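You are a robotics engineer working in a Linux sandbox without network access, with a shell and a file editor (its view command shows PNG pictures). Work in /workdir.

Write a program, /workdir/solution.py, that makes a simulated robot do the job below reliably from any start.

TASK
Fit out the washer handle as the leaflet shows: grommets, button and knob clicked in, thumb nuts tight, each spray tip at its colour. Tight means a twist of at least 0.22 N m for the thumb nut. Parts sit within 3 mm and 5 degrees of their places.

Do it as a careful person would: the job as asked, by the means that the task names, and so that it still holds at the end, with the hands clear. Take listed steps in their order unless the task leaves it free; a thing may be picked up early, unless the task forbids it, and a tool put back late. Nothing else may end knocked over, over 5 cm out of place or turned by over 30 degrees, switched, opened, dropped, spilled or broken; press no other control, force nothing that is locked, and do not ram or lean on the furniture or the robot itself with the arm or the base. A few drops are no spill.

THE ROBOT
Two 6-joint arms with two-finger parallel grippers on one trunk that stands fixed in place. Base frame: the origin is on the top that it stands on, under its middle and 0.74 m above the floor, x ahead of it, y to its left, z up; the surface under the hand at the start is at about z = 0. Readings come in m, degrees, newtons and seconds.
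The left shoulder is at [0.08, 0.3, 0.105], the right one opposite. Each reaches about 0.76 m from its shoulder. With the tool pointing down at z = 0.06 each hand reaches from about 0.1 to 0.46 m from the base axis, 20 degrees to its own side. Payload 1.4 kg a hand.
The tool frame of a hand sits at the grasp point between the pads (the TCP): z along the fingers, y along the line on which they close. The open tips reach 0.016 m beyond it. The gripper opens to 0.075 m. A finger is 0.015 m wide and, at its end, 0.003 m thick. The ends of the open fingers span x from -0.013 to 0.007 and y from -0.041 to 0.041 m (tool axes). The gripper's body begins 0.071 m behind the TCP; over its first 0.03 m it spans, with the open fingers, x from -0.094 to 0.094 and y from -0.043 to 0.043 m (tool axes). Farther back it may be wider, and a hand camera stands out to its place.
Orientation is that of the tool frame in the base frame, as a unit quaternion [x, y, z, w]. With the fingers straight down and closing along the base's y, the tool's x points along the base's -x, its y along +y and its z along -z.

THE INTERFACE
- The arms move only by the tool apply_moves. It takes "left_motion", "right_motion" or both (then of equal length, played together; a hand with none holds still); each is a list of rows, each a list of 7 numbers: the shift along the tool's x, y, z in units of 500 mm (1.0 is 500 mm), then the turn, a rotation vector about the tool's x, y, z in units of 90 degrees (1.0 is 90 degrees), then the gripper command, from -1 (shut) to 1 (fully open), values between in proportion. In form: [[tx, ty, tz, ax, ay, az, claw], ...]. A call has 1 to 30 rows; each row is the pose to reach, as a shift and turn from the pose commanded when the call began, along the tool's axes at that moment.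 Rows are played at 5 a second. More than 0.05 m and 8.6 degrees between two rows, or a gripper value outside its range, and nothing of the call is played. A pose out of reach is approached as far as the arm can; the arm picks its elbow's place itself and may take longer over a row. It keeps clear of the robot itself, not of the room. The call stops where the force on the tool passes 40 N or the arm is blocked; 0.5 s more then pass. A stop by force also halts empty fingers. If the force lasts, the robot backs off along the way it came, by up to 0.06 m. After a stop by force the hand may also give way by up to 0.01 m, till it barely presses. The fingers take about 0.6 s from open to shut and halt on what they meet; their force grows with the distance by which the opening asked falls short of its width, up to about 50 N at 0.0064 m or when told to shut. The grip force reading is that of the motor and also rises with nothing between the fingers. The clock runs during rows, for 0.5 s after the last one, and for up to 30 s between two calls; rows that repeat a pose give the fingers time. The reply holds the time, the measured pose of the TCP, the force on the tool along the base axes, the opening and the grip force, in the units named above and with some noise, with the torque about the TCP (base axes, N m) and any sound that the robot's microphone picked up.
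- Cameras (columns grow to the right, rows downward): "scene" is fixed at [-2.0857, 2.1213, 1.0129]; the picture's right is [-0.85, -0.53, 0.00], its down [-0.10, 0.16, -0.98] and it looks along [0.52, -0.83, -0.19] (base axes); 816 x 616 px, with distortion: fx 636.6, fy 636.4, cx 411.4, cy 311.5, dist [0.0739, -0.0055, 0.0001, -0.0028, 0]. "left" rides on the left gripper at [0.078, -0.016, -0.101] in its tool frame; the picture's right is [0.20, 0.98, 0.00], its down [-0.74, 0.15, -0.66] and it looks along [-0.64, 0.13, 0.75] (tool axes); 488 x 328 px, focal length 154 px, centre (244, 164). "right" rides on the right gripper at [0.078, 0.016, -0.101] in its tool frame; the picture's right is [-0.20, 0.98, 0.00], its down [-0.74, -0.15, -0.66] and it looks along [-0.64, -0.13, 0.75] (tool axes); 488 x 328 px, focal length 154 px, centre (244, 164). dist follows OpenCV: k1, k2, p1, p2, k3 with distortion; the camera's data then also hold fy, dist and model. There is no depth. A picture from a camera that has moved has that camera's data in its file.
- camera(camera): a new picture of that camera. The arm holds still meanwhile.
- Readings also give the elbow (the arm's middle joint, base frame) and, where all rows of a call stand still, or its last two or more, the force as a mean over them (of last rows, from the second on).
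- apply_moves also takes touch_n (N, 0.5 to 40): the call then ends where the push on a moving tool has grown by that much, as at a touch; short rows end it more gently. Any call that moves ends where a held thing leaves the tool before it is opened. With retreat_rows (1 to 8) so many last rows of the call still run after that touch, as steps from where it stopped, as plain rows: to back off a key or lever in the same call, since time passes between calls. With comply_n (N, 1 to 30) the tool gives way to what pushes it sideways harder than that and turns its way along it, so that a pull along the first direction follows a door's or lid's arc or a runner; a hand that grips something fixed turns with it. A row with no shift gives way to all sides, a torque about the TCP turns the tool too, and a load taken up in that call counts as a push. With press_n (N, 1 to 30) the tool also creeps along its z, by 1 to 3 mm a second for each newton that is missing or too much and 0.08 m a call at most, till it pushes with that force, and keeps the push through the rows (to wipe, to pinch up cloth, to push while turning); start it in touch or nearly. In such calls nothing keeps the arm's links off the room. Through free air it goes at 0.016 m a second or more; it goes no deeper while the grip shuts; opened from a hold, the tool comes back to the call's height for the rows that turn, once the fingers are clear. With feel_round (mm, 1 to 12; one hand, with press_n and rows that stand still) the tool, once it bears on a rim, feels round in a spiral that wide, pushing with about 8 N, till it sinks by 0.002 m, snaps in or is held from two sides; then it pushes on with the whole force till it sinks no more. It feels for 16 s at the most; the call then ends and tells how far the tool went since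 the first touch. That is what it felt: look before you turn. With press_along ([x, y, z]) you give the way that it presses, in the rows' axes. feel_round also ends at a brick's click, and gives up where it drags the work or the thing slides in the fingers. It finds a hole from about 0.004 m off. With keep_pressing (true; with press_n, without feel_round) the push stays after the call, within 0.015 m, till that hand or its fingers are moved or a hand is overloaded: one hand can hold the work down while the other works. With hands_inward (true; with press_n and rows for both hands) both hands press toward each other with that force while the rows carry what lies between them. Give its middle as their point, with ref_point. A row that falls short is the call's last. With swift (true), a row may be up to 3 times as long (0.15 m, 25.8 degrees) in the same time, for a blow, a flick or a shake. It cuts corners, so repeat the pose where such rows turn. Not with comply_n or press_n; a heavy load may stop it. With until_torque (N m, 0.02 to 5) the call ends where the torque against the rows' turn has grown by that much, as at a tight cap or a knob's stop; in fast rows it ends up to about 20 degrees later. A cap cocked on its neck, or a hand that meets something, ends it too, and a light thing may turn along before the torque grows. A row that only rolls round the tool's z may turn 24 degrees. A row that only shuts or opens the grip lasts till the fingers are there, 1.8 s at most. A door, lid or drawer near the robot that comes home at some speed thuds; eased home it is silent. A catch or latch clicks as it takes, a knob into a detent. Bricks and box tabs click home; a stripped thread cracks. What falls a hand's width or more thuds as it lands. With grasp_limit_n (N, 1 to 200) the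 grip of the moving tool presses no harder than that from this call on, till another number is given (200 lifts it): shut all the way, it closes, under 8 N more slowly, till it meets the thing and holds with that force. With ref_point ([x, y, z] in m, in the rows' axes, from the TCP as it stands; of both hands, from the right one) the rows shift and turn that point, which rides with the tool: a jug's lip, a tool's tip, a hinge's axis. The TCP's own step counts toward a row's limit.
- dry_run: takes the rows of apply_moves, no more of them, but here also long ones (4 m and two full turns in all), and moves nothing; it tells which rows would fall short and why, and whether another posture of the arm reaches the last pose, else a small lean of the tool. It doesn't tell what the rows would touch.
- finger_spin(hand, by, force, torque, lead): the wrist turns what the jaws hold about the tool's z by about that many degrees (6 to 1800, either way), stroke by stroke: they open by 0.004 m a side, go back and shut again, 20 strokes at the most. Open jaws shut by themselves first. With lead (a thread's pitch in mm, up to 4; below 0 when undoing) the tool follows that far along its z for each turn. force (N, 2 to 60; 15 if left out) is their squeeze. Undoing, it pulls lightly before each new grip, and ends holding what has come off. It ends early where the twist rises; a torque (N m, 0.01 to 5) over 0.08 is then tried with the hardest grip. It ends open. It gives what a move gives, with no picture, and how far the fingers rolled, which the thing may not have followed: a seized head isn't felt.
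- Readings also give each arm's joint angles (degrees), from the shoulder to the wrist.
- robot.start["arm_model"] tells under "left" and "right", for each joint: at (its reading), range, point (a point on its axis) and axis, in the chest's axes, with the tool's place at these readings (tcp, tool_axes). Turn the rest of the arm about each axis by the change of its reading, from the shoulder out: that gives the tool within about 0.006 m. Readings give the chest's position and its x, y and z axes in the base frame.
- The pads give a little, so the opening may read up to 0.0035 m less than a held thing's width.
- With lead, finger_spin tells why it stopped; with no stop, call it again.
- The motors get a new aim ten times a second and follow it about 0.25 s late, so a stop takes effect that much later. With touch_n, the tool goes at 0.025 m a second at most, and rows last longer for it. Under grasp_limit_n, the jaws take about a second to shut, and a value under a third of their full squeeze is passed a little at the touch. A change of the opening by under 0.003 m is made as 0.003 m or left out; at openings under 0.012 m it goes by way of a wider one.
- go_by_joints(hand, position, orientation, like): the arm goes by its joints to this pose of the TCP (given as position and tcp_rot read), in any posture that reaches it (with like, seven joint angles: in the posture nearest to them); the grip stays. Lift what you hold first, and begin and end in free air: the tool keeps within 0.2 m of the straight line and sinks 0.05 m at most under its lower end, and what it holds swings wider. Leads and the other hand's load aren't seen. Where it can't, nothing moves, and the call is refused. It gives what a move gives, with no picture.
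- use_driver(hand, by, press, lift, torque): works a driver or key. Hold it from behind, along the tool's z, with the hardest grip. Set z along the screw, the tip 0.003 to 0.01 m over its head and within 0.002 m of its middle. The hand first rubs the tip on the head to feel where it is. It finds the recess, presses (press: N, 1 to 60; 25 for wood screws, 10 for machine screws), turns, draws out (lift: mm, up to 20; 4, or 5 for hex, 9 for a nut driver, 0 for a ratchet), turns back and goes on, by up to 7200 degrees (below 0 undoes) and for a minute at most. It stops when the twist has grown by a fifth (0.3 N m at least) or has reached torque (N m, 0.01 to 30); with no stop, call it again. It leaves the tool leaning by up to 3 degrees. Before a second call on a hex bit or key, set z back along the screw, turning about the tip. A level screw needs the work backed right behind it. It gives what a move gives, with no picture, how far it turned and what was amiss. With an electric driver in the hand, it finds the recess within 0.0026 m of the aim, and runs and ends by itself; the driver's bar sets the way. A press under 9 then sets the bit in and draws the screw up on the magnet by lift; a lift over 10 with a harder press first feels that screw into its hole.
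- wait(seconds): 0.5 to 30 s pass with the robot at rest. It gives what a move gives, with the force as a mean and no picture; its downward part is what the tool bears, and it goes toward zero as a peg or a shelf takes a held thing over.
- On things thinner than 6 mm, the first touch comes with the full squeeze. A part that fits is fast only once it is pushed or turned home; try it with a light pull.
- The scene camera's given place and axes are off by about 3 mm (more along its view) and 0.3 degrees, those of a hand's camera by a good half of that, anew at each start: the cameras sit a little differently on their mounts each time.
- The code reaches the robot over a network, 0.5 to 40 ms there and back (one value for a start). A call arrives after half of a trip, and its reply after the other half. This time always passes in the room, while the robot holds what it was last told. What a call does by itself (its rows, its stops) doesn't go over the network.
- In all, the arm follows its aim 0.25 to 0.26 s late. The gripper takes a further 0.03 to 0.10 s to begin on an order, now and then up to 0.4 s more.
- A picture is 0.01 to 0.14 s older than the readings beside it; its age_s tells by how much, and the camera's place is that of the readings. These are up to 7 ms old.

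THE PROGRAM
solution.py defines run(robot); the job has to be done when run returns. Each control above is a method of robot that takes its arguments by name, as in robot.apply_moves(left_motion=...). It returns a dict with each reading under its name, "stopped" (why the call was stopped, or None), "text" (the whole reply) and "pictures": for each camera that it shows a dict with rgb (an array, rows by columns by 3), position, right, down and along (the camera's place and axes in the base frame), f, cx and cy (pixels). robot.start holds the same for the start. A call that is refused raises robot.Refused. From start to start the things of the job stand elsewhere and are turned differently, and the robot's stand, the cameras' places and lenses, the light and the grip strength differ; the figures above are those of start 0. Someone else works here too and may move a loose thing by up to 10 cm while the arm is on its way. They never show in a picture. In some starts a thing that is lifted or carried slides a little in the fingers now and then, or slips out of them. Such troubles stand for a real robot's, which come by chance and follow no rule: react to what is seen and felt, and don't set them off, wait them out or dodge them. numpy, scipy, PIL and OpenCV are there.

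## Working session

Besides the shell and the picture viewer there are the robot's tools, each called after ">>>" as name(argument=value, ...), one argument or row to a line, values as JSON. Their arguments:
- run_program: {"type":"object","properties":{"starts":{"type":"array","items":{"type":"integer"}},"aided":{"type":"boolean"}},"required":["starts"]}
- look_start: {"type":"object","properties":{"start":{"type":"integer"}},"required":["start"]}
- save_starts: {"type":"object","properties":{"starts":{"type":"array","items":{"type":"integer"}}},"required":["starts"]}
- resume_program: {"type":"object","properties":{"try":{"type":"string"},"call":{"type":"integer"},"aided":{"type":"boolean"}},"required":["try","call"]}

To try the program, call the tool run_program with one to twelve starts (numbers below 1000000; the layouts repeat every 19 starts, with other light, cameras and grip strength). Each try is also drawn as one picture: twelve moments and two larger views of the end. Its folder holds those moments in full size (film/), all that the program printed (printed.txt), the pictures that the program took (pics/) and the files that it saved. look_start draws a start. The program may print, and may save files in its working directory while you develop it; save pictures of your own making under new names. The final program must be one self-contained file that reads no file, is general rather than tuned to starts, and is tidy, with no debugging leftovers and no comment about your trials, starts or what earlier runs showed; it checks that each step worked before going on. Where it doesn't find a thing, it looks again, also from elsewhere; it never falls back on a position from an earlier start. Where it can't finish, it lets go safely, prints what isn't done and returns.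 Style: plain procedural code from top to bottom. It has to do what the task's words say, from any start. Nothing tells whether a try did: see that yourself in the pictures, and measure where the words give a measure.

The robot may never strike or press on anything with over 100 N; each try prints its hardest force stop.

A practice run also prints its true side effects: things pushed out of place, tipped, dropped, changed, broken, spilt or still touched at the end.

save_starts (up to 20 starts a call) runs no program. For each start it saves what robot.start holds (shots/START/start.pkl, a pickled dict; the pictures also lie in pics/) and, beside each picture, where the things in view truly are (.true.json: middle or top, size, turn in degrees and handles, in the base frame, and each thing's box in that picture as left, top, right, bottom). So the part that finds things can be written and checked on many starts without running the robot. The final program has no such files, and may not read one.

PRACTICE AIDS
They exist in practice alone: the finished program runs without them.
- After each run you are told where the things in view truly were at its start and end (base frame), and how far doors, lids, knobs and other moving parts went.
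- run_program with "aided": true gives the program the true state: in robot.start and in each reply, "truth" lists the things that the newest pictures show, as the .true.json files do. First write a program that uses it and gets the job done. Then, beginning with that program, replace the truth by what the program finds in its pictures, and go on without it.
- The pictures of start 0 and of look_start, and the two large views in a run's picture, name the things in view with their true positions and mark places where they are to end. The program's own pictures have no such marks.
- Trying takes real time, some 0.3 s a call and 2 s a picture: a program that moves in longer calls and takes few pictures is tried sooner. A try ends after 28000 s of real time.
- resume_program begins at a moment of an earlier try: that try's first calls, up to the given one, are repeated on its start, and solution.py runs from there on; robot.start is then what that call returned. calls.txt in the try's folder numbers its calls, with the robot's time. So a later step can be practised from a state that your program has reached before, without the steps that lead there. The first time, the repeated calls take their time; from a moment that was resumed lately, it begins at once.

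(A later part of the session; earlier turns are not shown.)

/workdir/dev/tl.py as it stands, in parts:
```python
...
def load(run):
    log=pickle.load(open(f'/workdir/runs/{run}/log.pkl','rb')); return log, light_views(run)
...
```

>>> run_program(
  starts=[77,79,81,85,87,88,91,92,93,94],
  aided=false,
)

```text
start 77: the program ran to its end; ended at 1436 s after 923 calls; force stops 0; side effects: none; picture: runs/028_start77/film.png
truly, at the start (base frame, m): washer handle middle [0.339, 0.09, 0.037], turned -90.0 degrees; spray tip middle [0.325, -0.296, 0.029], turned -104.0 degrees; spray tip middle [0.408, -0.229, 0.033], turned 10.0 degrees; spray tip middle [0.131, -0.238, 0.017], turned 179.0 degrees; spray tip middle [0.36, -0.25, 0.033], turned -90.0 degrees; spray tip middle [0.262, -0.229, 0.033], turned -50.0 degrees; hose hook middle [0.152, 0.416, 0.035], turned 71.0 degrees; gun holder middle [0.383, 0.35, 0.038], turned -90.0 degrees; tip cleaner middle [0.393, -0.295, 0.033], turned 14.0 degrees; grommet middle [0.219, -0.145, 0.02], turned -176.0 degrees; grommet middle [0.308, -0.211, 0.02], turned -176.0 degrees; grommet middle [0.335, -0.17, 0.02], turned -90.0 degrees; grommet middle [0.395, -0.17, 0.02], turned -90.0 degrees; grommet middle [0.438, -0.173, 0.02], turned -15.0 degrees; thumb nut middle [0.26, 0.511, 0.021], turned 60.0 degrees; thumb nut middle [0.301, 0.44, 0.021], turned -27.0 degrees
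truly, at the end (base frame, m): washer handle middle [0.338, 0.09, 0.037], turned -90.0 degrees; spray tip middle [0.375, 0.19, 0.055], turned -45.0 degrees; spray tip middle [0.375, 0.14, 0.055], turned -96.0 degrees; spray tip middle [0.374, 0.04, 0.055], turned -43.0 degrees; spray tip middle [0.374, -0.01, 0.055], turned -94.0 degrees; hose hook middle [0.287, 0.235, 0.073], turned -90.0 degrees; gun holder middle [0.277, -0.054, 0.072], turned -91.0 degrees; tip cleaner middle [0.274, 0.025, 0.049], turned 72.0 degrees; grommet middle [0.375, 0.14, 0.047], turned -136.0 degrees; grommet middle [0.375, -0.01, 0.047], turned 152.0 degrees; grommet middle [0.375, 0.19, 0.047], turned -49.0 degrees; grommet middle [0.375, 0.09, 0.047], turned -63.0 degrees; grommet middle [0.375, 0.04, 0.047], turned 29.0 degrees; thumb nut middle [0.254, -0.055, 0.063], turned -57.0 degrees; thumb nut middle [0.255, 0.235, 0.063], turned -57.0 degrees; soap knob middle [0.275, 0.09, 0.056], turned -154.0 degrees
All parts are fitted.

start 79: the program ran to its end; ended at 1423 s after 985 calls; force stops 0; side effects: none; picture: runs/028_start79/film.png
truly, at the start (base frame, m): washer handle middle [0.339, -0.01, 0.037], turned -90.0 degrees; spray tip middle [0.296, -0.327, 0.032], turned 86.0 degrees; spray tip middle [0.41, -0.35, 0.033], turned -90.0 degrees; spray tip middle [0.185, -0.302, 0.029], turned 92.0 degrees; spray tip middle [0.36, -0.35, 0.033], turned -90.0 degrees; spray tip middle [0.26, -0.35, 0.033], turned -90.0 degrees; hose hook middle [0.253, 0.25, 0.04], turned -90.0 degrees; gun holder middle [0.403, 0.249, 0.038], turned 84.0 degrees; tip cleaner middle [0.383, -0.387, 0.033], turned 9.0 degrees; grommet middle [0.155, -0.237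, 0.008], turned 156.0 degrees; grommet middle [0.335, -0.27, 0.02], turned -90.0 degrees; grommet middle [0.395, -0.27, 0.02], turned -90.0 degrees; grommet middle [0.455, -0.27, 0.02], turned -90.0 degrees; thumb nut middle [0.29, 0.33, 0.021], turned -90.0 degrees; stop button middle [0.31, 0.418, 0.024], turned -35.0 degrees; soap knob middle [0.425, 0.381, 0.021], turned -4.0 degrees
truly, at the end (base frame, m): washer handle middle [0.337, -0.009, 0.037], turned -90.0 degrees; spray tip middle [0.374, 0.091, 0.055], turned -77.0 degrees; spray tip middle [0.373, 0.041, 0.055], turned -48.0 degrees; spray tip middle [0.373, -0.009, 0.055], turned -170.0 degrees; spray tip middle [0.373, -0.059, 0.055], turned -37.0 degrees; spray tip middle [0.372, -0.109, 0.055], turned -48.0 degrees; hose hook middle [0.286, 0.137, 0.073], turned -92.0 degrees; gun holder middle [0.275, -0.153, 0.072], turned -90.0 degrees; tip cleaner middle [0.272, -0.074, 0.049], turned 54.0 degrees; grommet middle [0.373, -0.109, 0.047], turned -172.0 degrees; grommet middle [0.373, -0.059, 0.047], turned 73.0 degrees; grommet middle [0.374, 0.041, 0.047], turned -55.0 degrees; grommet middle [0.374, 0.091, 0.047], turned -57.0 degrees; grommet middle [0.373, -0.009, 0.047], turned -46.0 degrees; thumb nut middle [0.254, 0.137, 0.063], turned 46.0 degrees; thumb nut middle [0.252, -0.153, 0.063], turned 173.0 degrees
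All parts are fitted.

start 81: the program ran to its end; ended at 1277 s after 913 calls; force stops 0; side effects: none; picture: runs/028_start81/film.png
truly, at the start (base frame, m): washer handle middle [0.339, 0.09, 0.037], turned -90.0 degrees; spray tip middle [0.425, -0.281, 0.029], turned 119.0 degrees; spray tip middle [0.197, -0.194, 0.029], turned 168.0 degrees; spray tip middle [0.355, -0.212, 0.029], turned -167.0 degrees; hose hook middle [0.124, 0.448, 0.028], turned -161.0 degrees; gun holder middle [0.457, 0.476, 0.038], turned -16.0 degrees; tip cleaner middle [0.342, -0.298, 0.033], turned -65.0 degrees; grommet middle [0.333, -0.15, 0.02], turned 132.0 degrees; grommet middle [0.392, -0.158, 0.02], turned -113.0 degrees; grommet middle [0.455, -0.17, 0.02], turned -90.0 degrees; thumb nut middle [0.257, 0.347, 0.021], turned 74.0 degrees; thumb nut middle [0.311, 0.478, 0.021], turned -97.0 degrees; stop button middle [0.342, 0.42, 0.024], turned 20.0 degrees; soap knob middle [0.484, 0.334, 0.021], turned -75.0 degrees; orange t-shirt middle [0.616, -0.284, 0.046], its own corners (two of the hem, then the upper outer ends) [[0.518, -0.241, 0.002], [0.55, -0.26, 0.001], [0.52, -0.324, 0.03], [0.52, -0.309, 0.004]], the middle of its top edge [0.675, -0.305, 0.079], 12% lying open; handle board middle [0.335, 0.09, 0.016], turned -90.0 degrees
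truly, at the end (base frame, m): washer handle middle [0.337, 0.092, 0.037], turned -90.0 degrees; spray tip middle [0.374, 0.192, 0.055], turned -1.0 degrees; spray tip middle [0.374, 0.142, 0.055], turned 126.0 degrees; spray tip middle [0.373, -0.008, 0.055], turned -65.0 degrees; hose hook middle [0.287, 0.238, 0.073], turned -90.0 degrees; gun holder middle [0.276, -0.052, 0.072], turned -90.0 degrees; grommet middle [0.373, -0.008, 0.047], turned 52.0 degrees; grommet middle [0.374, 0.142, 0.047], turned -55.0 degrees; grommet middle [0.374, 0.192, 0.047], turned -178.0 degrees; grommet middle [0.374, 0.092, 0.047], turned -64.0 degrees; grommet middle [0.374, 0.042, 0.047], turned -62.0 degrees; thumb nut middle [0.254, 0.237, 0.063], turned -2.0 degrees; thumb nut middle [0.253, -0.053, 0.063], turned 124.0 degrees; stop button middle [0.274, 0.157, 0.048], turned -42.0 degrees; soap knob middle [0.274, 0.092, 0.056], turned -114.0 degrees; blue tray middle [0.195, 0.53, -0.196], turned -90.0 degrees
All parts are fitted.

start 85: the program ran to its end; ended at 1380 s after 979 calls; force stops 0; side effects: none; picture: runs/028_start85/film.png
truly, at the start (base frame, m): washer handle middle [0.339, 0.09, 0.037], turned -90.0 degrees; spray tip middle [0.339, -0.213, 0.029], turned -75.0 degrees; spray tip middle [0.451, -0.22, 0.029], turned 19.0 degrees; spray tip middle [0.217, -0.288, 0.029], turned -48.0 degrees; spray tip middle [0.36, -0.25, 0.033], turned -90.0 degrees; spray tip middle [0.26, -0.25, 0.033], turned -90.0 degrees; hose hook middle [0.253, 0.35, 0.04], turned -90.0 degrees; gun holder middle [0.279, 0.511, 0.038], turned -71.0 degrees; tip cleaner middle [0.368, -0.294, 0.033], turned 150.0 degrees; grommet middle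 [0.275, -0.17, 0.02], turned -90.0 degrees; grommet middle [0.32, -0.165, 0.02], turned 114.0 degrees; grommet middle [0.395, -0.196, 0.02], turned -22.0 degrees; grommet middle [0.479, -0.156, 0.02], turned -36.0 degrees; thumb nut middle [0.238, 0.435, 0.021], turned 24.0 degrees; thumb nut middle [0.344, 0.438, 0.021], turned -108.0 degrees; stop button middle [0.392, 0.419, 0.024], turned -93.0 degrees
truly, at the end (base frame, m): washer handle middle [0.337, 0.094, 0.037], turned -90.0 degrees; spray tip middle [0.374, 0.193, 0.055], turned -43.0 degrees; spray tip middle [0.374, 0.143, 0.055], turned -3.0 degrees; spray tip middle [0.372, -0.006, 0.055], turned -58.0 degrees; hose hook middle [0.287, 0.239, 0.073], turned -90.0 degrees; gun holder middle [0.275, -0.05, 0.072], turned -88.0 degrees; tip cleaner middle [0.274, 0.029, 0.049], turned -151.0 degrees; grommet middle [0.373, -0.006, 0.047], turned 117.0 degrees; grommet middle [0.374, 0.144, 0.047], turned -28.0 degrees; grommet middle [0.374, 0.194, 0.047], turned 148.0 degrees; grommet middle [0.373, 0.044, 0.047], turned 18.0 degrees; grommet middle [0.373, 0.094, 0.047], turned 18.0 degrees; thumb nut middle [0.255, 0.24, 0.063], turned -59.0 degrees; thumb nut middle [0.252, -0.05, 0.063], turned 119.0 degrees; soap knob middle [0.273, 0.094, 0.056], turned -93.0 degrees; blue tray middle [0.195, 0.53, -0.196], turned -90.0 degrees
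All parts are fitted.

start 87: the program ran to its end; ended at 1574 s after 1031 calls; force stops 0; side effects: none; picture: runs/028_start87/film.png
truly, at the start (base frame, m): washer handle middle [0.34, 0.096, 0.037], turned -91.0 degrees; spray tip middle [0.404, -0.205, 0.029], turned 2.0 degrees; spray tip middle [0.119, -0.228, 0.017], turned -80.0 degrees; spray tip middle [0.361, -0.21, 0.029], turned 67.0 degrees; spray tip middle [0.258, -0.191, 0.029], turned 62.0 degrees; hose hook middle [0.231, 0.381, 0.04], turned 86.0 degrees; gun holder middle [0.387, 0.356, 0.038], turned -91.0 degrees; tip cleaner middle [0.336, -0.295, 0.033], turned 111.0 degrees; grommet middle [0.333, -0.164, 0.02], turned -91.0 degrees; grommet middle [0.393, -0.165, 0.02], turned -91.0 degrees; grommet middle [0.453, -0.165, 0.02], turned -91.0 degrees; thumb nut middle [0.131, 0.452, 0.009], turned -20.0 degrees; thumb nut middle [0.309, 0.518, 0.021], turned -79.0 degrees; stop button middle [0.363, 0.458, 0.024], turned -3.0 degrees; soap knob middle [0.411, 0.487, 0.021], turned 51.0 degrees; orange t-shirt middle [0.616, -0.284, 0.046], its own corners (two of the hem, then the upper outer ends) [[0.518, -0.241, 0.002], [0.55, -0.26, 0.001], [0.52, -0.324, 0.03], [0.52, -0.309, 0.004]], the middle of its top edge [0.675, -0.305, 0.079], 12% lying open
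truly, at the end (base frame, m): washer handle middle [0.339, 0.097, 0.037], turned -91.0 degrees; spray tip middle [0.377, 0.196, 0.055], turned 31.0 degrees; spray tip middle [0.376, 0.146, 0.055], turned 29.0 degrees; spray tip middle [0.375, 0.046, 0.055], turned 43.0 degrees; spray tip middle [0.374, -0.003, 0.055], turned 70.0 degrees; hose hook middle [0.29, 0.243, 0.073], turned -90.0 degrees; gun holder middle [0.276, -0.047, 0.072], turned -90.0 degrees; tip cleaner middle [0.274, 0.032, 0.049], turned 171.0 degrees; grommet middle [0.374, -0.003, 0.047], turned 62.0 degrees; grommet middle [0.376, 0.147, 0.047], turned 2.0 degrees; grommet middle [0.376, 0.097, 0.047], turned -56.0 degrees; grommet middle [0.375, 0.047, 0.047], turned -63.0 degrees; thumb nut middle [0.257, 0.243, 0.063], turned -118.0 degrees; thumb nut middle [0.254, -0.047, 0.063], turned 135.0 degrees; soap knob middle [0.276, 0.098, 0.056], turned -19.0 degrees; blue tray middle [0.195, 0.53, -0.196], turned -90.0 degrees
All parts are fitted.

start 88: the program ran to its end; ended at 1573 s after 1028 calls; force stops 0; side effects: none; picture: runs/028_start88/film.png
truly, at the start (base frame, m): washer handle middle [0.339, 0.14, 0.037], turned -90.0 degrees; spray tip middle [0.31, -0.2, 0.033], turned -90.0 degrees; spray tip middle [0.41, -0.2, 0.033], turned -90.0 degrees; spray tip middle [0.184, -0.185, 0.033], turned 80.0 degrees; spray tip middle [0.339, -0.236, 0.029], turned -174.0 degrees; hose hook middle [0.131, 0.446, 0.032], turned 40.0 degrees; gun holder middle [0.414, 0.54, 0.038], turned -53.0 degrees; tip cleaner middle [0.38, -0.235, 0.033], turned -26.0 degrees; grommet middle [0.142, -0.106, 0.008], turned -14.0 degrees; grommet middle [0.335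, -0.12, 0.02], turned -90.0 degrees; grommet middle [0.353, -0.17, 0.02], turned 22.0 degrees; grommet middle [0.484, -0.114, 0.02], turned -58.0 degrees; thumb nut middle [0.135, 0.517, 0.009], turned 31.0 degrees; thumb nut middle [0.29, 0.48, 0.021], turned -90.0 degrees; stop button middle [0.324, 0.543, 0.024], turned -54.0 degrees; soap knob middle [0.462, 0.446, 0.021], turned -59.0 degrees
truly, at the end (base frame, m): washer handle middle [0.337, 0.142, 0.037], turned -90.0 degrees; spray tip middle [0.374, 0.242, 0.055], turned -33.0 degrees; spray tip middle [0.374, 0.191, 0.055], turned -45.0 degrees; spray tip middle [0.373, 0.141, 0.055], turned 145.0 degrees; spray tip middle [0.374, 0.092, 0.055], turned -168.0 degrees; hose hook middle [0.287, 0.287, 0.073], turned -90.0 degrees; gun holder middle [0.276, -0.004, 0.072], turned -90.0 degrees; grommet middle [0.374, 0.142, 0.047], turned 36.0 degrees; grommet middle [0.374, 0.192, 0.047], turned -48.0 degrees; grommet middle [0.374, 0.242, 0.047], turned -36.0 degrees; grommet middle [0.374, 0.042, 0.047], turned 92.0 degrees; grommet middle [0.374, 0.092, 0.047], turned 115.0 degrees; thumb nut middle [0.253, -0.003, 0.063], turned -122.0 degrees; thumb nut middle [0.254, 0.287, 0.063], turned -177.0 degrees; stop button middle [0.274, 0.207, 0.048], turned -117.0 degrees; soap knob middle [0.274, 0.142, 0.056], turned -120.0 degrees
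All parts are fitted.

start 91: the program ran to its end; ended at 1301 s after 897 calls; force stops 0; side effects: none; picture: runs/028_start91/film.png
truly, at the start (base frame, m): washer handle middle [0.339, -0.01, 0.037], turned -90.0 degrees; spray tip middle [0.302, -0.383, 0.029], turned -39.0 degrees; spray tip middle [0.41, -0.35, 0.033], turned -90.0 degrees; spray tip middle [0.392, -0.398, 0.029], turned -144.0 degrees; hose hook middle [0.157, 0.228, 0.028], turned 1.0 degrees; gun holder middle [0.449, 0.282, 0.038], turned 161.0 degrees; tip cleaner middle [0.34, -0.289, 0.033], turned -57.0 degrees; grommet middle [0.291, -0.296, 0.02], turned 106.0 degrees; grommet middle [0.338, -0.248, 0.02], turned 6.0 degrees; grommet middle [0.398, -0.295, 0.02], turned 111.0 degrees; grommet middle [0.468, -0.317, 0.02], turned -127.0 degrees; thumb nut middle [0.2, 0.416, 0.021], turned -30.0 degrees; thumb nut middle [0.328, 0.412, 0.021], turned -42.0 degrees; stop button middle [0.403, 0.407, 0.024], turned -21.0 degrees; soap knob middle [0.486, 0.38, 0.021], turned 148.0 degrees; orange t-shirt middle [0.616, -0.384, 0.046], its own corners (two of the hem, then the upper outer ends) [[0.518, -0.341, 0.002], [0.55, -0.36, 0.001], [0.52, -0.424, 0.03], [0.52, -0.409, 0.004]], the middle of its top edge [0.675, -0.405, 0.079], 12% lying open
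truly, at the end (base frame, m): washer handle middle [0.337, -0.008, 0.037], turned -90.0 degrees; spray tip middle [0.375, 0.092, 0.055], turned 69.0 degrees; spray tip middle [0.374, 0.041, 0.055], turned -36.0 degrees; spray tip middle [0.374, -0.008, 0.055], turned -90.0 degrees; spray tip middle [0.374, -0.058, 0.055], turned -100.0 degrees; spray tip middle [0.373, -0.108, 0.055], turned -47.0 degrees; hose hook middle [0.287, 0.138, 0.073], turned -91.0 degrees; gun holder middle [0.276, -0.152, 0.072], turned -90.0 degrees; tip cleaner middle [0.273, -0.073, 0.049], turned -14.0 degrees; grommet middle [0.373, -0.108, 0.047], turned -122.0 degrees; grommet middle [0.374, -0.058, 0.047], turned -163.0 degrees; thumb nut middle [0.253, -0.152, 0.063], turned 173.0 degrees; soap knob middle [0.274, -0.007, 0.056], turned 80.0 degrees; folded orange t-shirt middle [0.193, -0.421, -0.17], turned -179.0 degrees; folded orange t-shirt middle [0.198, -0.415, -0.189], turned 179.0 degrees; blue tray middle [0.195, 0.43, -0.196], turned -90.0 degrees
All parts are fitted.

start 92: the program ran to its end; ended at 1510 s after 1024 calls; force stops 0; side effects: none; picture: runs/028_start92/film.png
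truly, at the start (base frame, m): washer handle middle [0.339, 0.09, 0.037], turned -90.0 degrees; spray tip middle [0.316, -0.28, 0.029], turned 70.0 degrees; spray tip middle [0.41, -0.25, 0.033], turned -90.0 degrees; spray tip middle [0.124, -0.25, 0.017], turned 75.0 degrees; spray tip middle [0.36, -0.25, 0.033], turned -90.0 degrees; spray tip middle [0.26, -0.25, 0.033], turned -90.0 degrees; hose hook middle [0.152, 0.487, 0.028], turned 0.0 degrees; gun holder middle [0.383, 0.35, 0.038], turned -90.0 degrees; tip cleaner middle [0.347, -0.215, 0.033], turned -2.0 degrees; grommet middle [0.147, -0.125, 0.008], turned 152.0 degrees; grommet middle [0.278, -0.191, 0.02], turned -149.0 degrees; grommet middle [0.335, -0.17, 0.02], turned -90.0 degrees; grommet middle [0.422, -0.195, 0.02], turned -179.0 degrees; grommet middle [0.473, -0.177, 0.02], turned 138.0 degrees; thumb nut middle [0.29, 0.43, 0.021], turned -90.0 degrees; stop button middle [0.318, 0.495, 0.024], turned 133.0 degrees
truly, at the end (base frame, m): washer handle middle [0.338, 0.091, 0.037], turned -90.0 degrees; spray tip middle [0.375, 0.191, 0.055], turned 62.0 degrees; spray tip middle [0.375, 0.141, 0.055], turned -51.0 degrees; spray tip middle [0.374, 0.091, 0.055], turned 144.0 degrees; spray tip middle [0.374, 0.041, 0.055], turned -55.0 degrees; spray tip middle [0.374, -0.009, 0.055], turned -58.0 degrees; hose hook middle [0.288, 0.236, 0.074], turned -90.0 degrees; gun holder middle [0.277, -0.053, 0.072], turned -91.0 degrees; tip cleaner middle [0.274, 0.026, 0.049], turned -12.0 degrees; grommet middle [0.374, -0.009, 0.047], turned 162.0 degrees; grommet middle [0.375, 0.141, 0.047], turned -113.0 degrees; grommet middle [0.375, 0.191, 0.047], turned -45.0 degrees;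 grommet middle [0.375, 0.041, 0.047], turned -163.0 degrees; grommet middle [0.375, 0.091, 0.047], turned -171.0 degrees; thumb nut middle [0.114, 0.261, 0.009], turned 69.0 degrees; thumb nut middle [0.254, -0.053, 0.063], turned 178.0 degrees
Not done: thumb nut.

start 93: the program ran to its end; ended at 1402 s after 931 calls; force stops 0; side effects: none; picture: runs/028_start93/film.png
truly, at the start (base frame, m): washer handle middle [0.339, 0.09, 0.037], turned -90.0 degrees; spray tip middle [0.332, -0.293, 0.023], turned -179.0 degrees; spray tip middle [0.423, -0.279, 0.029], turned -74.0 degrees; spray tip middle [0.376, -0.293, 0.029], turned -41.0 degrees; hose hook middle [0.202, 0.484, 0.04], turned -95.0 degrees; gun holder middle [0.437, 0.411, 0.038], turned -30.0 degrees; grommet middle [0.361, -0.219, 0.02], turned -80.0 degrees; grommet middle [0.387, -0.162, 0.02], turned 75.0 degrees; grommet middle [0.455, -0.17, 0.02], turned -90.0 degrees; thumb nut middle [0.19, 0.372, 0.021], turned -29.0 degrees; thumb nut middle [0.29, 0.43, 0.021], turned -90.0 degrees; stop button middle [0.34, 0.44, 0.024], turned -55.0 degrees; soap knob middle [0.4, 0.509, 0.021], turned -159.0 degrees; orange t-shirt middle [0.616, -0.284, 0.046], its own corners (two of the hem, then the upper outer ends) [[0.518, -0.241, 0.002], [0.55, -0.26, 0.001], [0.52, -0.324, 0.03], [0.52, -0.309, 0.004]], the middle of its top edge [0.675, -0.305, 0.079], 12% lying open; handle board middle [0.335, 0.09, 0.016], turned -90.0 degrees; handle panel leaflet middle [0.617, 0.105, 0.133], turned -90.0 degrees
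truly, at the end (base frame, m): washer handle middle [0.338, 0.093, 0.037], turned -91.0 degrees; spray tip middle [0.376, 0.193, 0.055], turned 7.0 degrees; spray tip middle [0.376, 0.143, 0.055], turned -70.0 degrees; spray tip middle [0.375, 0.093, 0.055], turned -20.0 degrees; spray tip middle [0.374, 0.043, 0.055], turned 13.0 degrees; spray tip middle [0.373, -0.007, 0.055], turned -63.0 degrees; hose hook middle [0.289, 0.239, 0.073], turned -91.0 degrees; gun holder middle [0.276, -0.051, 0.072], turned -91.0 degrees; tip cleaner middle [0.273, 0.028, 0.049], turned 93.0 degrees; grommet middle [0.374, -0.007, 0.047], turned -173.0 degrees; grommet middle [0.376, 0.193, 0.047], turned -43.0 degrees; grommet middle [0.374, 0.043, 0.047], turned 135.0 degrees; grommet middle [0.375, 0.093, 0.047], turned 100.0 degrees; grommet middle [0.375, 0.143, 0.047], turned -63.0 degrees; thumb nut middle [0.256, 0.239, 0.063], turned -120.0 degrees; thumb nut middle [0.253, -0.051, 0.063], turned 180.0 degrees
All parts are fitted.

start 94: the program ran to its end; ended at 1339 s after 911 calls; force stops 0; side effects: none; picture: runs/028_start94/film.png
truly, at the start (base frame, m): washer handle middle [0.289, 0.24, 0.037], turned -90.0 degrees; spray tip middle [0.359, -0.127, 0.029], turned -79.0 degrees; hose hook middle [0.077, 0.528, 0.028], turned -123.0 degrees; gun holder middle [0.284, 0.652, 0.038], turned 64.0 degrees; grommet middle [0.386, -0.008, 0.02], turned -176.0 degrees; thumb nut middle [0.129, 0.632, 0.021], turned -57.0 degrees; thumb nut middle [0.242, 0.559, 0.021], turned 74.0 degrees; stop button middle [0.327, 0.546, 0.024], turned -135.0 degrees; soap knob middle [0.443, 0.646, 0.021], turned -130.0 degrees; handle board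 middle [0.285, 0.24, 0.016], turned -90.0 degrees; handle panel leaflet middle [0.566, 0.211, 0.133], turned -90.0 degrees; orange t-shirt middle [0.566, -0.134, 0.046], its own corners (two of the hem, then the upper outer ends) [[0.468, -0.091, 0.002], [0.5, -0.11, 0.001], [0.47, -0.174, 0.03], [0.47, -0.159, 0.004]], the middle of its top edge [0.625, -0.155, 0.079], 12% lying open; folded orange t-shirt middle [0.148, -0.165, -0.189], turned 179.0 degrees
truly, at the end (base frame, m): washer handle middle [0.287, 0.24, 0.037], turned -90.0 degrees; spray tip middle [0.323, 0.341, 0.055], turned -22.0 degrees; spray tip middle [0.324, 0.291, 0.055], turned 10.0 degrees; spray tip middle [0.324, 0.241, 0.055], turned 76.0 degrees; spray tip middle [0.324, 0.191, 0.055], turned -46.0 degrees; spray tip middle [0.324, 0.141, 0.055], turned -50.0 degrees; hose hook middle [0.236, 0.385, 0.073], turned -90.0 degrees; gun holder middle [0.227, 0.096, 0.072], turned -90.0 degrees; grommet middle [0.324, 0.141, 0.047], turned 47.0 degrees; grommet middle [0.324, 0.291, 0.047], turned -84.0 degrees; grommet middle [0.324, 0.191, 0.047], turned -41.0 degrees; grommet middle [0.324, 0.241, 0.047], turned -51.0 degrees; grommet middle [0.324, 0.341, 0.047], turned -138.0 degrees; thumb nut middle [0.204, 0.385, 0.063], turned 1.0 degrees; stop button middle [0.224, 0.305, 0.048], turned 178.0 degrees; soap knob middle [0.224, 0.24, 0.056], turned -178.0 degrees
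All parts are fitted.
```

```bash
cd /workdir; ls runs/028_start92 | head; ls runs/028_start92/pics | wc -l; cat runs/028_start92/printed.txt | head; head -5 runs/028_start92/calls.txt; python - <<'E'
import json,glob
for f in sorted(glob.glob('shots/16/**/*.true.json',recursive=True)):
    d=json.load(open(f))
    print(f)
    for t in (d if isinstance(d,list) else d.get('things',d)):
        if 'nut' in str(t.get('name','')): print(t)
E
ls runs | tail -40
```

```text
calls.txt
film
film.png
pics
printed.txt
solution.py
472
Not done: thumb nut.
1 0.8 s go_by_joints
2 3.1 s apply_moves
3 3.9 s go_by_joints
4 6.2 s apply_moves
5 8.9 s apply_moves
shots/16/pics/000_left.true.json
{'name': 'thumb nut', 'centre': [0.29, 0.43, 0.021], 'size': [0.034, 0.034, 0.018], 'yaw': -90.0, 'tilt': 0, 'foot_top_z': [0.012, 0.03], 'box': [380, 11, 429, 58]}
shots/16/pics/000_right.true.json
{'name': 'thumb nut', 'centre': [0.29, 0.43, 0.021], 'size': [0.034, 0.034, 0.018], 'yaw': -90.0, 'tilt': 0, 'foot_top_z': [0.012, 0.03]}
shots/16/pics/000_scene.true.json
{'name': 'thumb nut', 'centre': [0.29, 0.43, 0.021], 'size': [0.034, 0.034, 0.018], 'yaw': -90.0, 'tilt': 0, 'foot_top_z': [0.012, 0.03]}
022_start33
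022_start35
022_start36
022_start38
023_start17
024_start16
024_start17
025_start39
025_start41
025_start43
025_start47
025_start49
025_start50
025_start53
025_start54
025_start55
025_start56
026_start15
026_start34
026_start53
027_start57
027_start59
027_start61
027_start63
027_start64
027_start65
027_start67
027_start70
027_start71
027_start72
028_start77
028_start79
028_start81
028_start85
028_start87
028_start88
028_start91
028_start92
028_start93
028_start94
```

View /workdir/runs/028_start92/film.png

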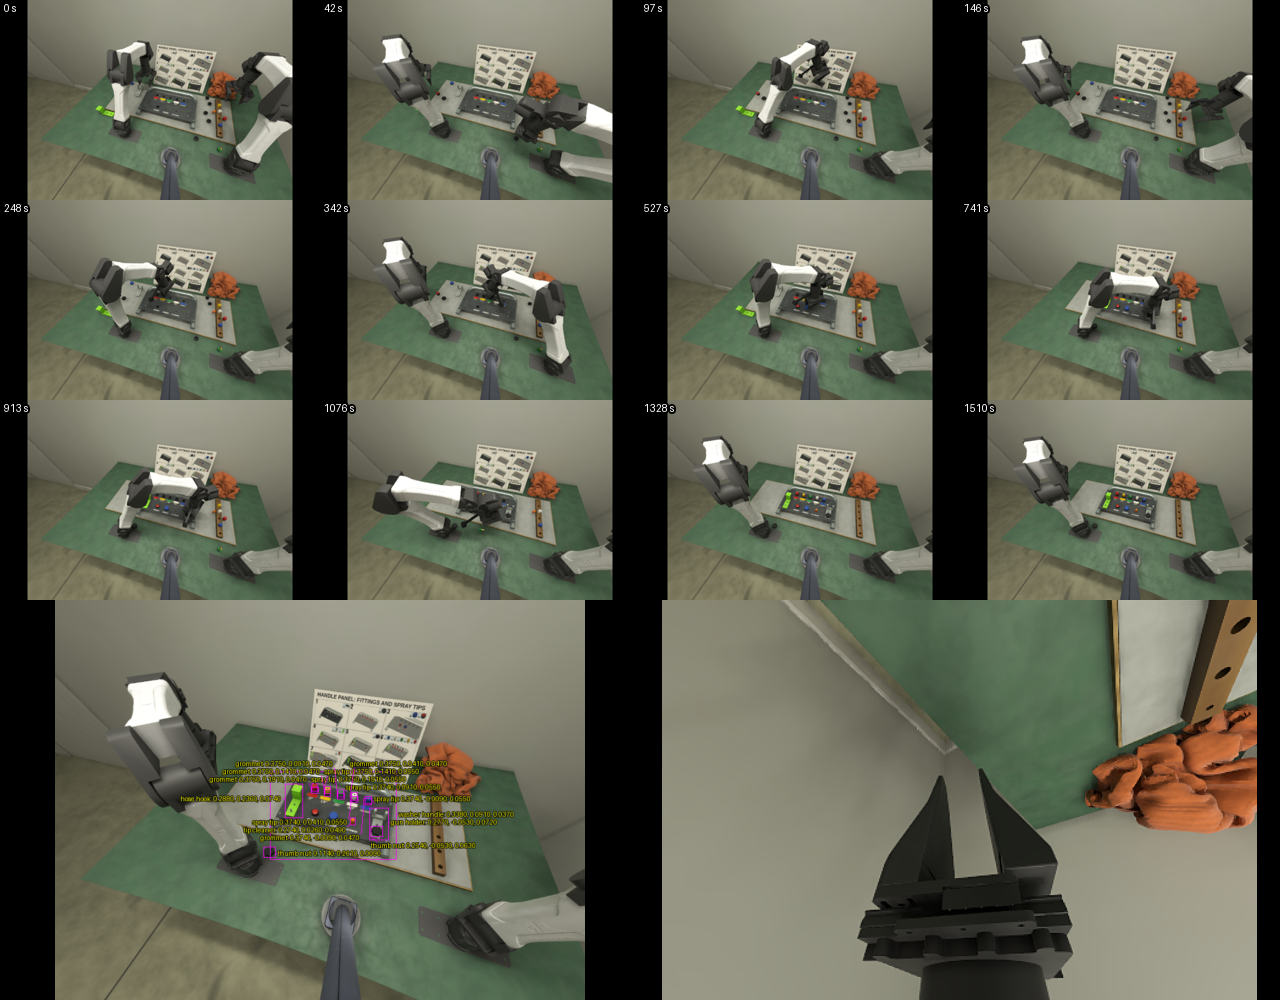

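```bash
cd /workdir; ls runs/028_start92/film; grep -n "thumb nut" runs/025_start54/notes.txt | head -20; sed -n 1,5p runs/025_start54/notes.txt; awk '{print $4}' runs/028_start92/calls.txt | sort | uniq -c; ls runs/028_start92/pics | head -8; cat runs/028_start92/pics/$(ls runs/028_start92/pics | grep json | tail -1)
```

```text
00_0s.png
01_42s.png
02_97s.png
03_146s.png
04_248s.png
05_342s.png
06_527s.png
07_741s.png
08_913s.png
09_1076s.png
10_1328s.png
11_1510s.png
30:#439 v99 pick thumb nut left 1.6 lean8 0.83 [0.4 -0.8 0.1] e [0.4 0.7 -0.3] w32.6 grip 0.74 [0.1 0.2 0.0] hand 0.66 hand 0.75 enter [2.6 -0.8 1.0] t0.5 hand 0.75 hand 0.83 enter [-2.2 0.3 -5.8] t3.3 4:1.5
33:#549 v108 == thumb nut True 793
34:#572 v112 pick thumb nut left 0.9 lean8 0.90 [-0.3 -0.0 0.1] e [0.4 -0.0 0.8] w32.6 grip 0.78 [-0.0 0.5 0.1] hand 0.74 wide hand 0.75 enter [1.9 -0.8 -8.6] t1.8 4:-2.2
37:#680 v121 == thumb nut True 1046
66:#975 v190 stop button seen3 0.49 [0.2 -0.0 0.2] t1 soap knob seen3 0.85 [-0.1 -0.1 0.4] t0 hose hook seen3 0.75 [-0.4 0.8 -0.9] t2 gun holder seen3 0.75 [0.1 -0.4 -0.6] t1 thumb nut seen3 0.50 [-0.3 0.1 0.7] t1 thumb nut seen3 0.92 [-0.1 0.1 1.1] t0 red spray tip seen3 0.64 [-0.1 -0.1 0.8] t0 yellow spray tip seen3 0.74 [-0.2 -0.0 0.1] t1 green spray tip seen3 0.76 [-0.1 -0.0 -0.0] t0 white spray tip seen3 0.84 [-0.1 0.1 1.4] t0 blue spray tip seen3 0.63 [0.1 -0.1 1.1] t1 tip cleaner seen3 0.83 [0.5 0.4 -0.8] t2
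#70 v25 wide stock 25 missing []
#97 v30 pick grommet left 3.3 lean24 0.88 [1.6 0.7 -0.1] e [0.1 0.0 0.8] w23.3 grip 0.71 [-0.3 0.4 -0.1] hand 0.73 hand 0.74 hand 0.75 enter [0.9 -0.7 -3.0] t1.0 2:-0.8
#108 v32 seen1 0.91 [0.1 -0.0 0.8] t1 push 5:-0.5 11:-1.1 16:-2.0 snap0 20:-3.7
#108 v32 == grommet True 216
#131 v37 pick grommet left 3.0 lean24 0.90 [2.0 0.6 -0.1] e [-0.5 0.5 -0.7] w22.9 grip 0.73 [-0.2 -0.1 -0.1] hand 0.70 hand 0.78 hand 0.78 enter [-0.1 -0.5 -5.8] t0.3 2:-1.1
    777 apply_moves
    233 camera
     14 go_by_joints
000_left.json
000_left.png
000_right.json
000_right.png
000_scene.json
000_scene.png
007_left.json
007_left.png
{"position": [0.0016, 0.2112, 0.1114], "right": [0.3211, 0.946, 0.0448], "down": [0.3597, -0.1655, 0.9183], "along": [0.8761, -0.2787, -0.3934], "f": 154.5, "cx": 244.0, "cy": 164.0, "age_s": 0.03}
```

```bash
cd /workdir; cat src/p1_core.py
```

```text
"""Fit out the washer handle as its leaflet shows.

All places are in the work frame: its origin lies on the bench under the middle of the handle's panel,
x points from the robot to the handle's grip, z up. Each arm calibrates itself against the panel and
the board in every picture that its hand camera takes.
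"""
import contextlib
import functools
import itertools
import re
from types import SimpleNamespace

import cv2
import numpy as np
from scipy.linalg import block_diag
from scipy.spatial import ConvexHull
from scipy.spatial.transform import Rotation

cv2.setNumThreads(1)
DEG = np.pi / 180
UP = np.array([0.0, 0.0, 1.0])


class Record(SimpleNamespace):
    """Named values. A record equals only itself."""
    __eq__, __hash__ = object.__eq__, object.__hash__


job = Record()

# ---------------------------------------------------------------- geometry


def rot_x(a):
    c, s = np.cos(a), np.sin(a)
    return np.array([[1, 0, 0], [0, c, -s], [0, s, c]])


def rot_y(a):
    c, s = np.cos(a), np.sin(a)
    return np.array([[c, 0, s], [0, 1, 0], [-s, 0, c]])


def rot_z(a):
    c, s = np.cos(a), np.sin(a)
    return np.array([[c, -s, 0], [s, c, 0], [0, 0, 1]])


def turn(vector):
    return cv2.Rodrigues(np.asarray(vector, float))[0]


def turn_of(matrix):
    return Rotation.from_matrix(matrix).as_rotvec()


def norm(v):
    return np.sqrt(np.sum(np.square(v), axis=-1))


def unit(v):
    return v / (norm(v)[..., None] + 1e-12)


def cross(a, b):
    a, b = np.asarray(a), np.asarray(b)
    return a[..., [1, 2, 0]] * b[..., [2, 0, 1]] - a[..., [2, 0, 1]] * b[..., [1, 2, 0]]


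def wrap(a):
    return (a + np.pi) % (2 * np.pi) - np.pi


def frame(position, rotation=None):
    T = np.eye(4)
    T[:3, 3] = position
    if rotation is not None:
        T[:3, :3] = rotation
    return T


def inverse(T):
    return frame(-T[:3, :3].T @ T[:3, 3], T[:3, :3].T)


def apply(T, points):
    return np.asarray(points, float) @ T[:3, :3].T + T[:3, 3]


def shifted(T, shift):
    return frame(T[:3, 3] + shift, T[:3, :3])


def nudged(T, step):
    """T shifted by step[:3] and turned about its own origin by step[3:], both in the outer frame."""
    return frame(T[:3, 3] + step[:3], turn(step[3:]) @ T[:3, :3])


def step_between(A, B):
    return np.r_[B[:3, 3] - A[:3, 3], turn_of(B[:3, :3] @ A[:3, :3].T)]


def aligning(a, b):
    """The shortest turn that takes direction a to direction b."""
    axis = cross(a, b)
    if norm(axis) < 1e-9:
        axis = cross(a, [0.6, 0.64, 0.48]) * 1e-9
    return turn(unit(axis * 1e6) * np.arctan2(norm(cross(a, b)), np.dot(a, b)))


FINGERS_DOWN = np.diag([-1.0, 1.0, -1.0])


def tool_axes(heading, pitch=0.0, roll=0.0):
    """Fingers down, the camera facing the heading; with a pitch the fingertips point ahead."""
    return rot_z(heading) @ rot_y(-pitch) @ rot_x(roll) @ FINGERS_DOWN


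# ---------------------------------------------------------------- the arms' kinematics

UPPER_ARM, FOREARM, WRIST_LINK = 0.264, np.array([0.245, 0.0, 0.06]), 0.074
HAND_LINK = np.array([-0.044, 0.0, -0.1663])
JOINT_LOW = np.array([-145, -86, -66, -176, -86, -116]) * DEG
JOINT_HIGH = np.array([145, 116, 83.5, -3.5, 86, 116]) * DEG
STIFFNESS = np.array([80.0, 80.0, 80.0, 10.0, 10.0, 10.0])
FRICTION = np.array([0.28, 0.45, 0.8, 0.7, 0.66, 0.63]) * DEG
LOAD_FRICTION = np.array([0, 0.078, 0, 0, 0, 0]) * DEG
BACKLASH = np.array([0.12, 0.04, 0.0, 0.03, 0.08, 0.08]) * DEG
LINK_WEIGHT = np.array([0.0, 1.4, 1.0, 0.45, 0.4, 0.6]) * 9.81

# An arm's calibration: base shift and turn, joint zeros, camera shift and turn, and sag per N m.
BASE, ZEROS, MOUNT, SAG = slice(0, 6), slice(6, 12), slice(12, 18), slice(18, 24)
MODEL_MEAN = np.r_[np.zeros(18), np.array([0, 0.045, 0.12, 0.6, 1.2, 0]) * DEG]
MODEL_SPREAD = np.r_[0.3, 0.3, 0.008, np.array([0.25, 0.3, 10, 0.3, 0.7, 1.0, 2.5, 1.5, 2.5]) * DEG,
                     [0.0016] * 3, [0.15 * DEG] * 3, np.array([0.001, 0.03, 0.1, 0.5, 1.0, 0.001]) * DEG]


def chain(side, q):
    """The joints' points and axes and the tool's pose in the robot's base frame."""
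    R0 = rot_z(q[0])
    R1, R2, R3 = R0 @ rot_y(q[1]), R0 @ rot_y(q[1] + q[2]), R0 @ rot_y(q[1] + q[2] + q[3])
    R5 = R3 @ rot_x(q[4]) @ rot_z(q[5])
    foot = np.array([0.06, 0.3 * side, 0.105])
    shoulder = foot + 0.02 * R0[:, 0]
    elbow = shoulder + UPPER_ARM * R1[:, 2]
    wrist = elbow + R2 @ FOREARM
    hand = wrist - WRIST_LINK * R3[:, 2]
    points = np.array([foot, shoulder, elbow, wrist, hand, hand])
    axes = np.array([UP, R0[:, 1], R0[:, 1], R0[:, 1], R3[:, 0], R5[:, 2]])
    return points, axes, frame(hand + R5 @ HAND_LINK, R5 @ FINGERS_DOWN)


def solve_joints(side, T):
    """The joint angles for tool poses (..., 4, 4) in the base frame; NaN where out of reach."""
    R = T[..., :3, :3] @ FINGERS_DOWN
    w = T[..., :3, 3] - R @ HAND_LINK - [0.06, 0.3 * side, 0.105]
    q0 = np.arctan2(w[..., 1], w[..., 0])
    c, s = np.cos(q0)[..., None], np.sin(q0)[..., None]
    ahead, across = c * R[..., 0, :] + s * R[..., 1, :], c * R[..., 1, :] - s * R[..., 0, :]
    pitch = np.arctan2(ahead[..., 2], R[..., 2, 2])
    x = norm(w[..., :2]) - 0.02 + WRIST_LINK * np.sin(pitch)
    z = w[..., 2] + WRIST_LINK * np.cos(pitch)
    a, b, d = UPPER_ARM, norm(FOREARM), np.hypot(x, z)
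    with np.errstate(invalid="ignore"):
        q1 = np.arctan2(x, z) - np.arccos((a * a + d * d - b * b) / (2 * a * d))
        q2 = np.pi - np.arccos((a * a + b * b - d * d) / (2 * a * b)) - np.arctan2(FOREARM[0], FOREARM[2])
    q4 = np.arcsin(np.clip(-across[..., 2], -1, 1))
    return np.stack([q0, q1, q2, pitch - q1 - q2, q4, np.arctan2(across[..., 0], across[..., 1])], -1)


def weight_torque(side, q):
    points, axes, tool = chain(side, q)
    middles = np.vstack([(points[:5] + points[1:]) / 2, apply(tool, [-0.04, 0, -0.1])])
    weight = np.cumsum(LINK_WEIGHT[::-1])[::-1]
    moment = np.cumsum((middles * LINK_WEIGHT[:, None])[::-1], 0)[::-1] - points * weight[:, None]
    return np.sum(cross(moment, -UP) * axes, 1)


def base_frame(model):
    return frame(model[:3], turn(model[3:6]))


def true_chain(arm, q, lag, model=None, torque=None):
    """As chain, but for the calibrated arm and in the work frame."""
    model = arm.model if model is None else model
    torque = weight_torque(arm.side, q) if torque is None else torque
    points, axes, tool = chain(arm.side, q + model[ZEROS] + model[SAG] * torque - lag)
    base = base_frame(model)
    return apply(base, points), axes @ base[:3, :3].T, base @ tool


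def tool_pose(arm):
    """Where the tool is now: by the calibrated joints, corrected by the last picture."""
    return arm.fix @ true_chain(arm, arm.q, arm.lag)[2]


def rough_joints(arm, T):
    torque = np.array([0, 6.0, 5.0, 0.2, 0, 0])
    return solve_joints(arm.side, inverse(base_frame(arm.model)) @ T) - arm.model[ZEROS] - arm.model[SAG] * torque


def joints_for(arm, T):
    q = solve_joints(arm.side, inverse(arm.fix @ base_frame(arm.model)) @ T) - arm.model[ZEROS]
    return q - arm.model[SAG] * weight_torque(arm.side, q)


def joint_room(q):
    """The least distance of any joint from its limit; negative where the pose is out of reach."""
    return np.nan_to_num(np.minimum(q - JOINT_LOW, JOINT_HIGH - q).min(-1), nan=-1.0)


def jacobian(arm, q, point):
    points, axes, _ = true_chain(arm, q, 0.0)
    return np.vstack([cross(axes, point - points).T, axes.T])


def camera_mount(arm, model=None):
    return nudged(arm.mount, (arm.model if model is None else model)[MOUNT])


def camera_model(arm, q, lag, torque, model):
    """The hand camera's pose and how it changes with each number of the calibration."""
    points, axes, tool = true_chain(arm, q, lag, model, torque)
    camera = tool @ camera_mount(arm, model)
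    eye = camera[:3, 3]
    J = np.zeros((6, 24))
    J[:, BASE] = np.eye(6)
    J[:3, 3:6] = cross(np.eye(3), eye - model[:3]).T
    J[:, ZEROS] = np.vstack([cross(axes, eye - points).T, axes.T])
    J[:3, 12:15] = J[3:, 15:18] = tool[:3, :3]
    J[:, SAG] = J[:, ZEROS] * torque
    return camera, J


def calibrate(arm, rounds=1):
    """Fit the arm's calibration to all camera poses that its pictures have given."""
    for _ in range(rounds):
        H = np.diag(arm.spread ** -2.0)
        g = H @ (arm.mean - arm.model)
        for seen, weight in arm.finger_sightings:
            H[MOUNT, MOUNT] += weight
            g[MOUNT] += weight @ (seen - arm.model[MOUNT])
        for q, lag, torque, seen, weight in arm.sightings:
            camera, J = camera_model(arm, q, lag, torque, arm.model)
            miss = step_between(camera, seen)
            if rounds == 1:
                weight = weight / max(1.0, miss @ weight @ miss / 15)
            H += J.T @ weight @ J
            g += J.T @ weight @ miss
        arm.doubt = np.linalg.inv(H)
        arm.model = arm.model + arm.doubt @ g


# ---------------------------------------------------------------- moving

OPEN_WIDTH = 0.075


def take_readings(reply):
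    for arm in job.arms:
        j, s = np.array(reply[arm.name + "_joint angles"]), arm.side
        q = np.array([-s * j[0], j[1], j[3] - 90, j[4] - 90, s * (j[5] - 90), s * j[6]]) * DEG
        points, axes, tool = chain(s, q)
        J = cross(axes, tool[:3, 3] - points).T
        q += np.linalg.solve(J.T @ J + 0.02 * np.eye(6), J.T @ (reply[arm.name + "_position"] - tool[:3, 3]))
        if arm.q is not None:
            arm.lag = np.clip(arm.lag + q - arm.q, -BACKLASH, BACKLASH)
        arm.q = q
        arm.width = reply[arm.name + "_gripper_width"]
    job.reply = reply
    for sound in re.findall(r"snap|pop", " ".join(re.findall(r"heard: (.*)", reply["text"]))):
        hear(sound)
    return reply


def hear(sound):
    """A snap tells that the part under the working hand has clicked in, a pop that it has come loose."""
    tips = np.array([apply(tool_pose(arm), [0, 0, 0.012]) for arm in job.arms])
    part = min((part for part in job.parts if part.kind in CLICKING), key=lambda part: norm(tips - part.seat[:3, 3]).min())
    part.clicked, part.pushes = sound == "snap", 0
    part.fitted &= part.clicked
    note(sound + str(job.parts.index(part)))


def anchor(arm):
    """Command the pose that the arm stands in, so that the commanded pose is known again."""
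    aim = np.clip(arm.q, JOINT_LOW, JOINT_HIGH)
    T = chain(arm.side, aim)[2]
    with contextlib.suppress(job.robot.Refused):
        take_readings(job.robot.go_by_joints(hand=arm.name, position=T[:3, 3].tolist(),
                                             orientation=Rotation.from_matrix(T[:3, :3]).as_quat().tolist(),
                                             like=list(job.reply[arm.name + "_joint angles"])))
        arm.aim = aim
    arm.anchored, arm.calls = True, 0


def small_steps(side, a, b):
    """Joint aims from a to b, each within a row's limits of the one before."""
    for count in itertools.count(1):
        aims = [a + (b - a) * k / count for k in range(count + 1)]
        poses = [chain(side, aim)[2] for aim in aims]
        steps = np.array([step_between(A, B) for A, B in zip(poses, poses[1:])])
        if norm(steps[:, :3]).max() < 0.048 and norm(steps[:, 3:]).max() < 8.2 * DEG:
            return aims[1:]


def play(arm, aims, width=None):
    """Send joint aims as rows. Gives whether all of them were played."""
    if width is not None:
        arm.claw = float(np.clip(2 * width / OPEN_WIDTH - 1, -1, 1))
    if np.isnan(aims).any():
        return False
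    if not arm.anchored:
        anchor(arm)
    aims = [arm.aim, *np.clip(aims, JOINT_LOW - DEG, JOINT_HIGH + DEG)]
    fine = [aim for a, b in zip(aims, aims[1:]) for aim in small_steps(arm.side, a, b)]
    for first in range(0, len(fine), 20):
        start = inverse(chain(arm.side, arm.aim)[2])
        poses = [start @ chain(arm.side, aim)[2] for aim in fine[first:first + 20]]
        rows = [np.r_[T[:3, 3] / 0.5, turn_of(T[:3, :3]) / (np.pi / 2), arm.claw].tolist() for T in poses]
        try:
            reply = take_readings(job.robot.apply_moves(**{arm.name + "_motion": rows}))
        except job.robot.Refused:
            note("REFUSED")
            return False
        note(*["STOP " + line[:150] for line in reply["text"].split("\n") if "out of reach" in line or line.startswith("stopped")])
        slipped, held = re.search(r"row (\d+).*left the tool", reply["text"]), arm.held
        if slipped:
            take_readings(job.robot.wait(seconds=0.6))
        if held and (slipped or arm.width < 0.004):
            held.last, arm.held = tool_pose(arm)[:3, 3], held if arm.width > 0.004 else None
        if reply["stopped"] or "out of reach" in reply["text"]:
            arm.aim, arm.anchored = arm.q.copy(), False
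            job.shaken |= bool(reply["stopped"]) and not slipped
            # A part that has only shifted between the pads ends a call too; then the move goes on.
            rest = fine[first + int(slipped[1]):] if slipped and arm.held is held else None
            return rest is not None and (not rest or play(arm, rest))
        arm.aim, arm.calls = fine[first:first + 20][-1], arm.calls + 1
    return True


def friction_of(arm, q):
    """By how much each joint's aim has to lead it before it moves."""
    return FRICTION + LOAD_FRICTION * np.abs(weight_torque(arm.side, q))


def with_friction(arm, path):
    """Aims that lead each joint by its friction, so that the joints themselves follow the path."""
    aims, last, friction = [], arm.q, friction_of(arm, path[-1])
    lead, lag = np.zeros(6), arm.lag
    for q in path:
        moving = np.abs(q - last) > 0.1 * DEG
        lead = np.where(moving, np.sign(q - last) * friction, lead)
        lag = np.where(moving, np.sign(q - last) * BACKLASH, lag)
        last = np.where(moving, q, last)
        aims.append(q + lead + lag)
    return aims


def line(A, B, stride):
    step = step_between(A, B)
    count = int(max(norm(step[:3]) / stride, norm(step[3:]) / (6.5 * DEG))) + 1
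    return [nudged(A, step * (k + 1) / count) for k in range(count)]


def follow(arm, poses):
    path = [q for q in (joints_for(arm, T) for T in poses) if not np.isnan(q).any()]
    if not path:
        return False
    aims = with_friction(arm, path)
    return play(arm, aims + aims[-1:]) and len(path) == len(poses)


def move_straight(arm, goal, stride=0.02):
    return follow(arm, line(tool_pose(arm), goal, stride))


def approach(arm, goal):
    """Go straight to just over a pose, slowing down on the way."""
    goal = shifted(goal, 0.0015 * UP)
    way = step_between(goal, tool_pose(arm))
    return follow(arm, [nudged(goal, way * left) for left in (0.65, 0.38, 0.2, 0.08, 0)])


def set_grip(arm, width):
    return play(arm, [arm.aim] * 2, width)


def adjust(arm, change):
    """Turn some joints by small angles, taking up their friction and backlash first. The others stay stuck."""
    way, lead, friction = np.sign(change), arm.aim - arm.q, friction_of(arm, arm.q)
    lead = way * np.clip(lead * way, 0.9 * friction, [1.7, 1.7, 1.7, 3, 3, 3] * friction)
    aim = arm.q + np.where(change != 0, change + lead + way * BACKLASH - arm.lag, 0)
    return play(arm, [*np.linspace(arm.aim, aim, 2 + int(abs(change[1]) / DEG))[1:], aim])


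def touchdown(arm, point, height):
    """The joints and the tool's pose once the shoulder alone has brought a point of the tool to a height."""
    q = arm.q.copy()
    for _ in range(4):
        pose = arm.fix @ true_chain(arm, q, arm.lag)[2]
        q[1] += (height - apply(pose, point)[2]) / jacobian(arm, q, apply(pose, point))[2, 1]
    return q, pose


def over(arm, goal, gap):
    """The joints from which the shoulder alone lowers the tool by the gap, into the goal pose."""
    q = joints_for(arm, goal)
    return q + np.eye(6)[1] * gap / jacobian(arm, np.nan_to_num(q), goal[:3, 3])[2, 1]


def settle(arm, goal, point=(0, 0, 0), gap=0.0, across=0.0012, height=0.0012, lean=2.5 * DEG, yaw=0.0, tries=6):
    """Bring a point of the tool to its place in the goal pose, or the gap above it on the shoulder's arc.

    The big joints stick and slip by millimetres, so the wrist does the last of it. Gives how far it is off.
    """
    target = apply(goal, point)
    for attempt in range(tries + 1):
        rise = apply(tool_pose(arm), point)[2] - target[2] - gap
        q, pose = touchdown(arm, point, target[2]) if gap else (arm.q, tool_pose(arm))
        miss, twist = (target - apply(pose, point))[:2], step_between(pose, goal)[3:]
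        turned = 0 < yaw < abs(twist[2])
        change = np.zeros(6)
        if attempt == tries:
            break
        if norm(miss) > 0.006 or norm(twist) > lean and attempt < 2:
            change = np.nan_to_num(over(arm, goal, gap) + arm.lag - arm.q)
            change[np.abs(change) < 0.15 * DEG] = 0
        elif abs(rise) > height and attempt < tries - 2:
            change[1] = -rise / jacobian(arm, arm.q, target)[2, 1]
        elif norm(miss) > across or turned:
            J = jacobian(arm, q, target)[[0, 1, 5], 3:] * [[1], [1], [0.1 if yaw else 0]] * [1, 1, turned]
            change[3:] = np.linalg.solve(J.T @ J + 1e-4 * np.eye(3), J.T @ np.r_[miss, 0.1 * twist[2]])
            change[np.abs(change) < 0.04 * DEG] = 0
        if not change.any() or not adjust(arm, np.clip(change, -5 * DEG, 5 * DEG)):
            break
    return norm(miss)


def pushing(arm, goal, force, point):
    """The aim at which the tool, held up in the goal pose, pushes down at a point with a force."""
    q = joints_for(arm, goal)
    give = (jacobian(arm, np.nan_to_num(q), point)[:3].T @ (-force * UP)) * (1.1 / STIFFNESS + arm.model[SAG])
    friction = friction_of(arm, arm.q)
    return q + give + np.clip(give, -friction, friction)
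```

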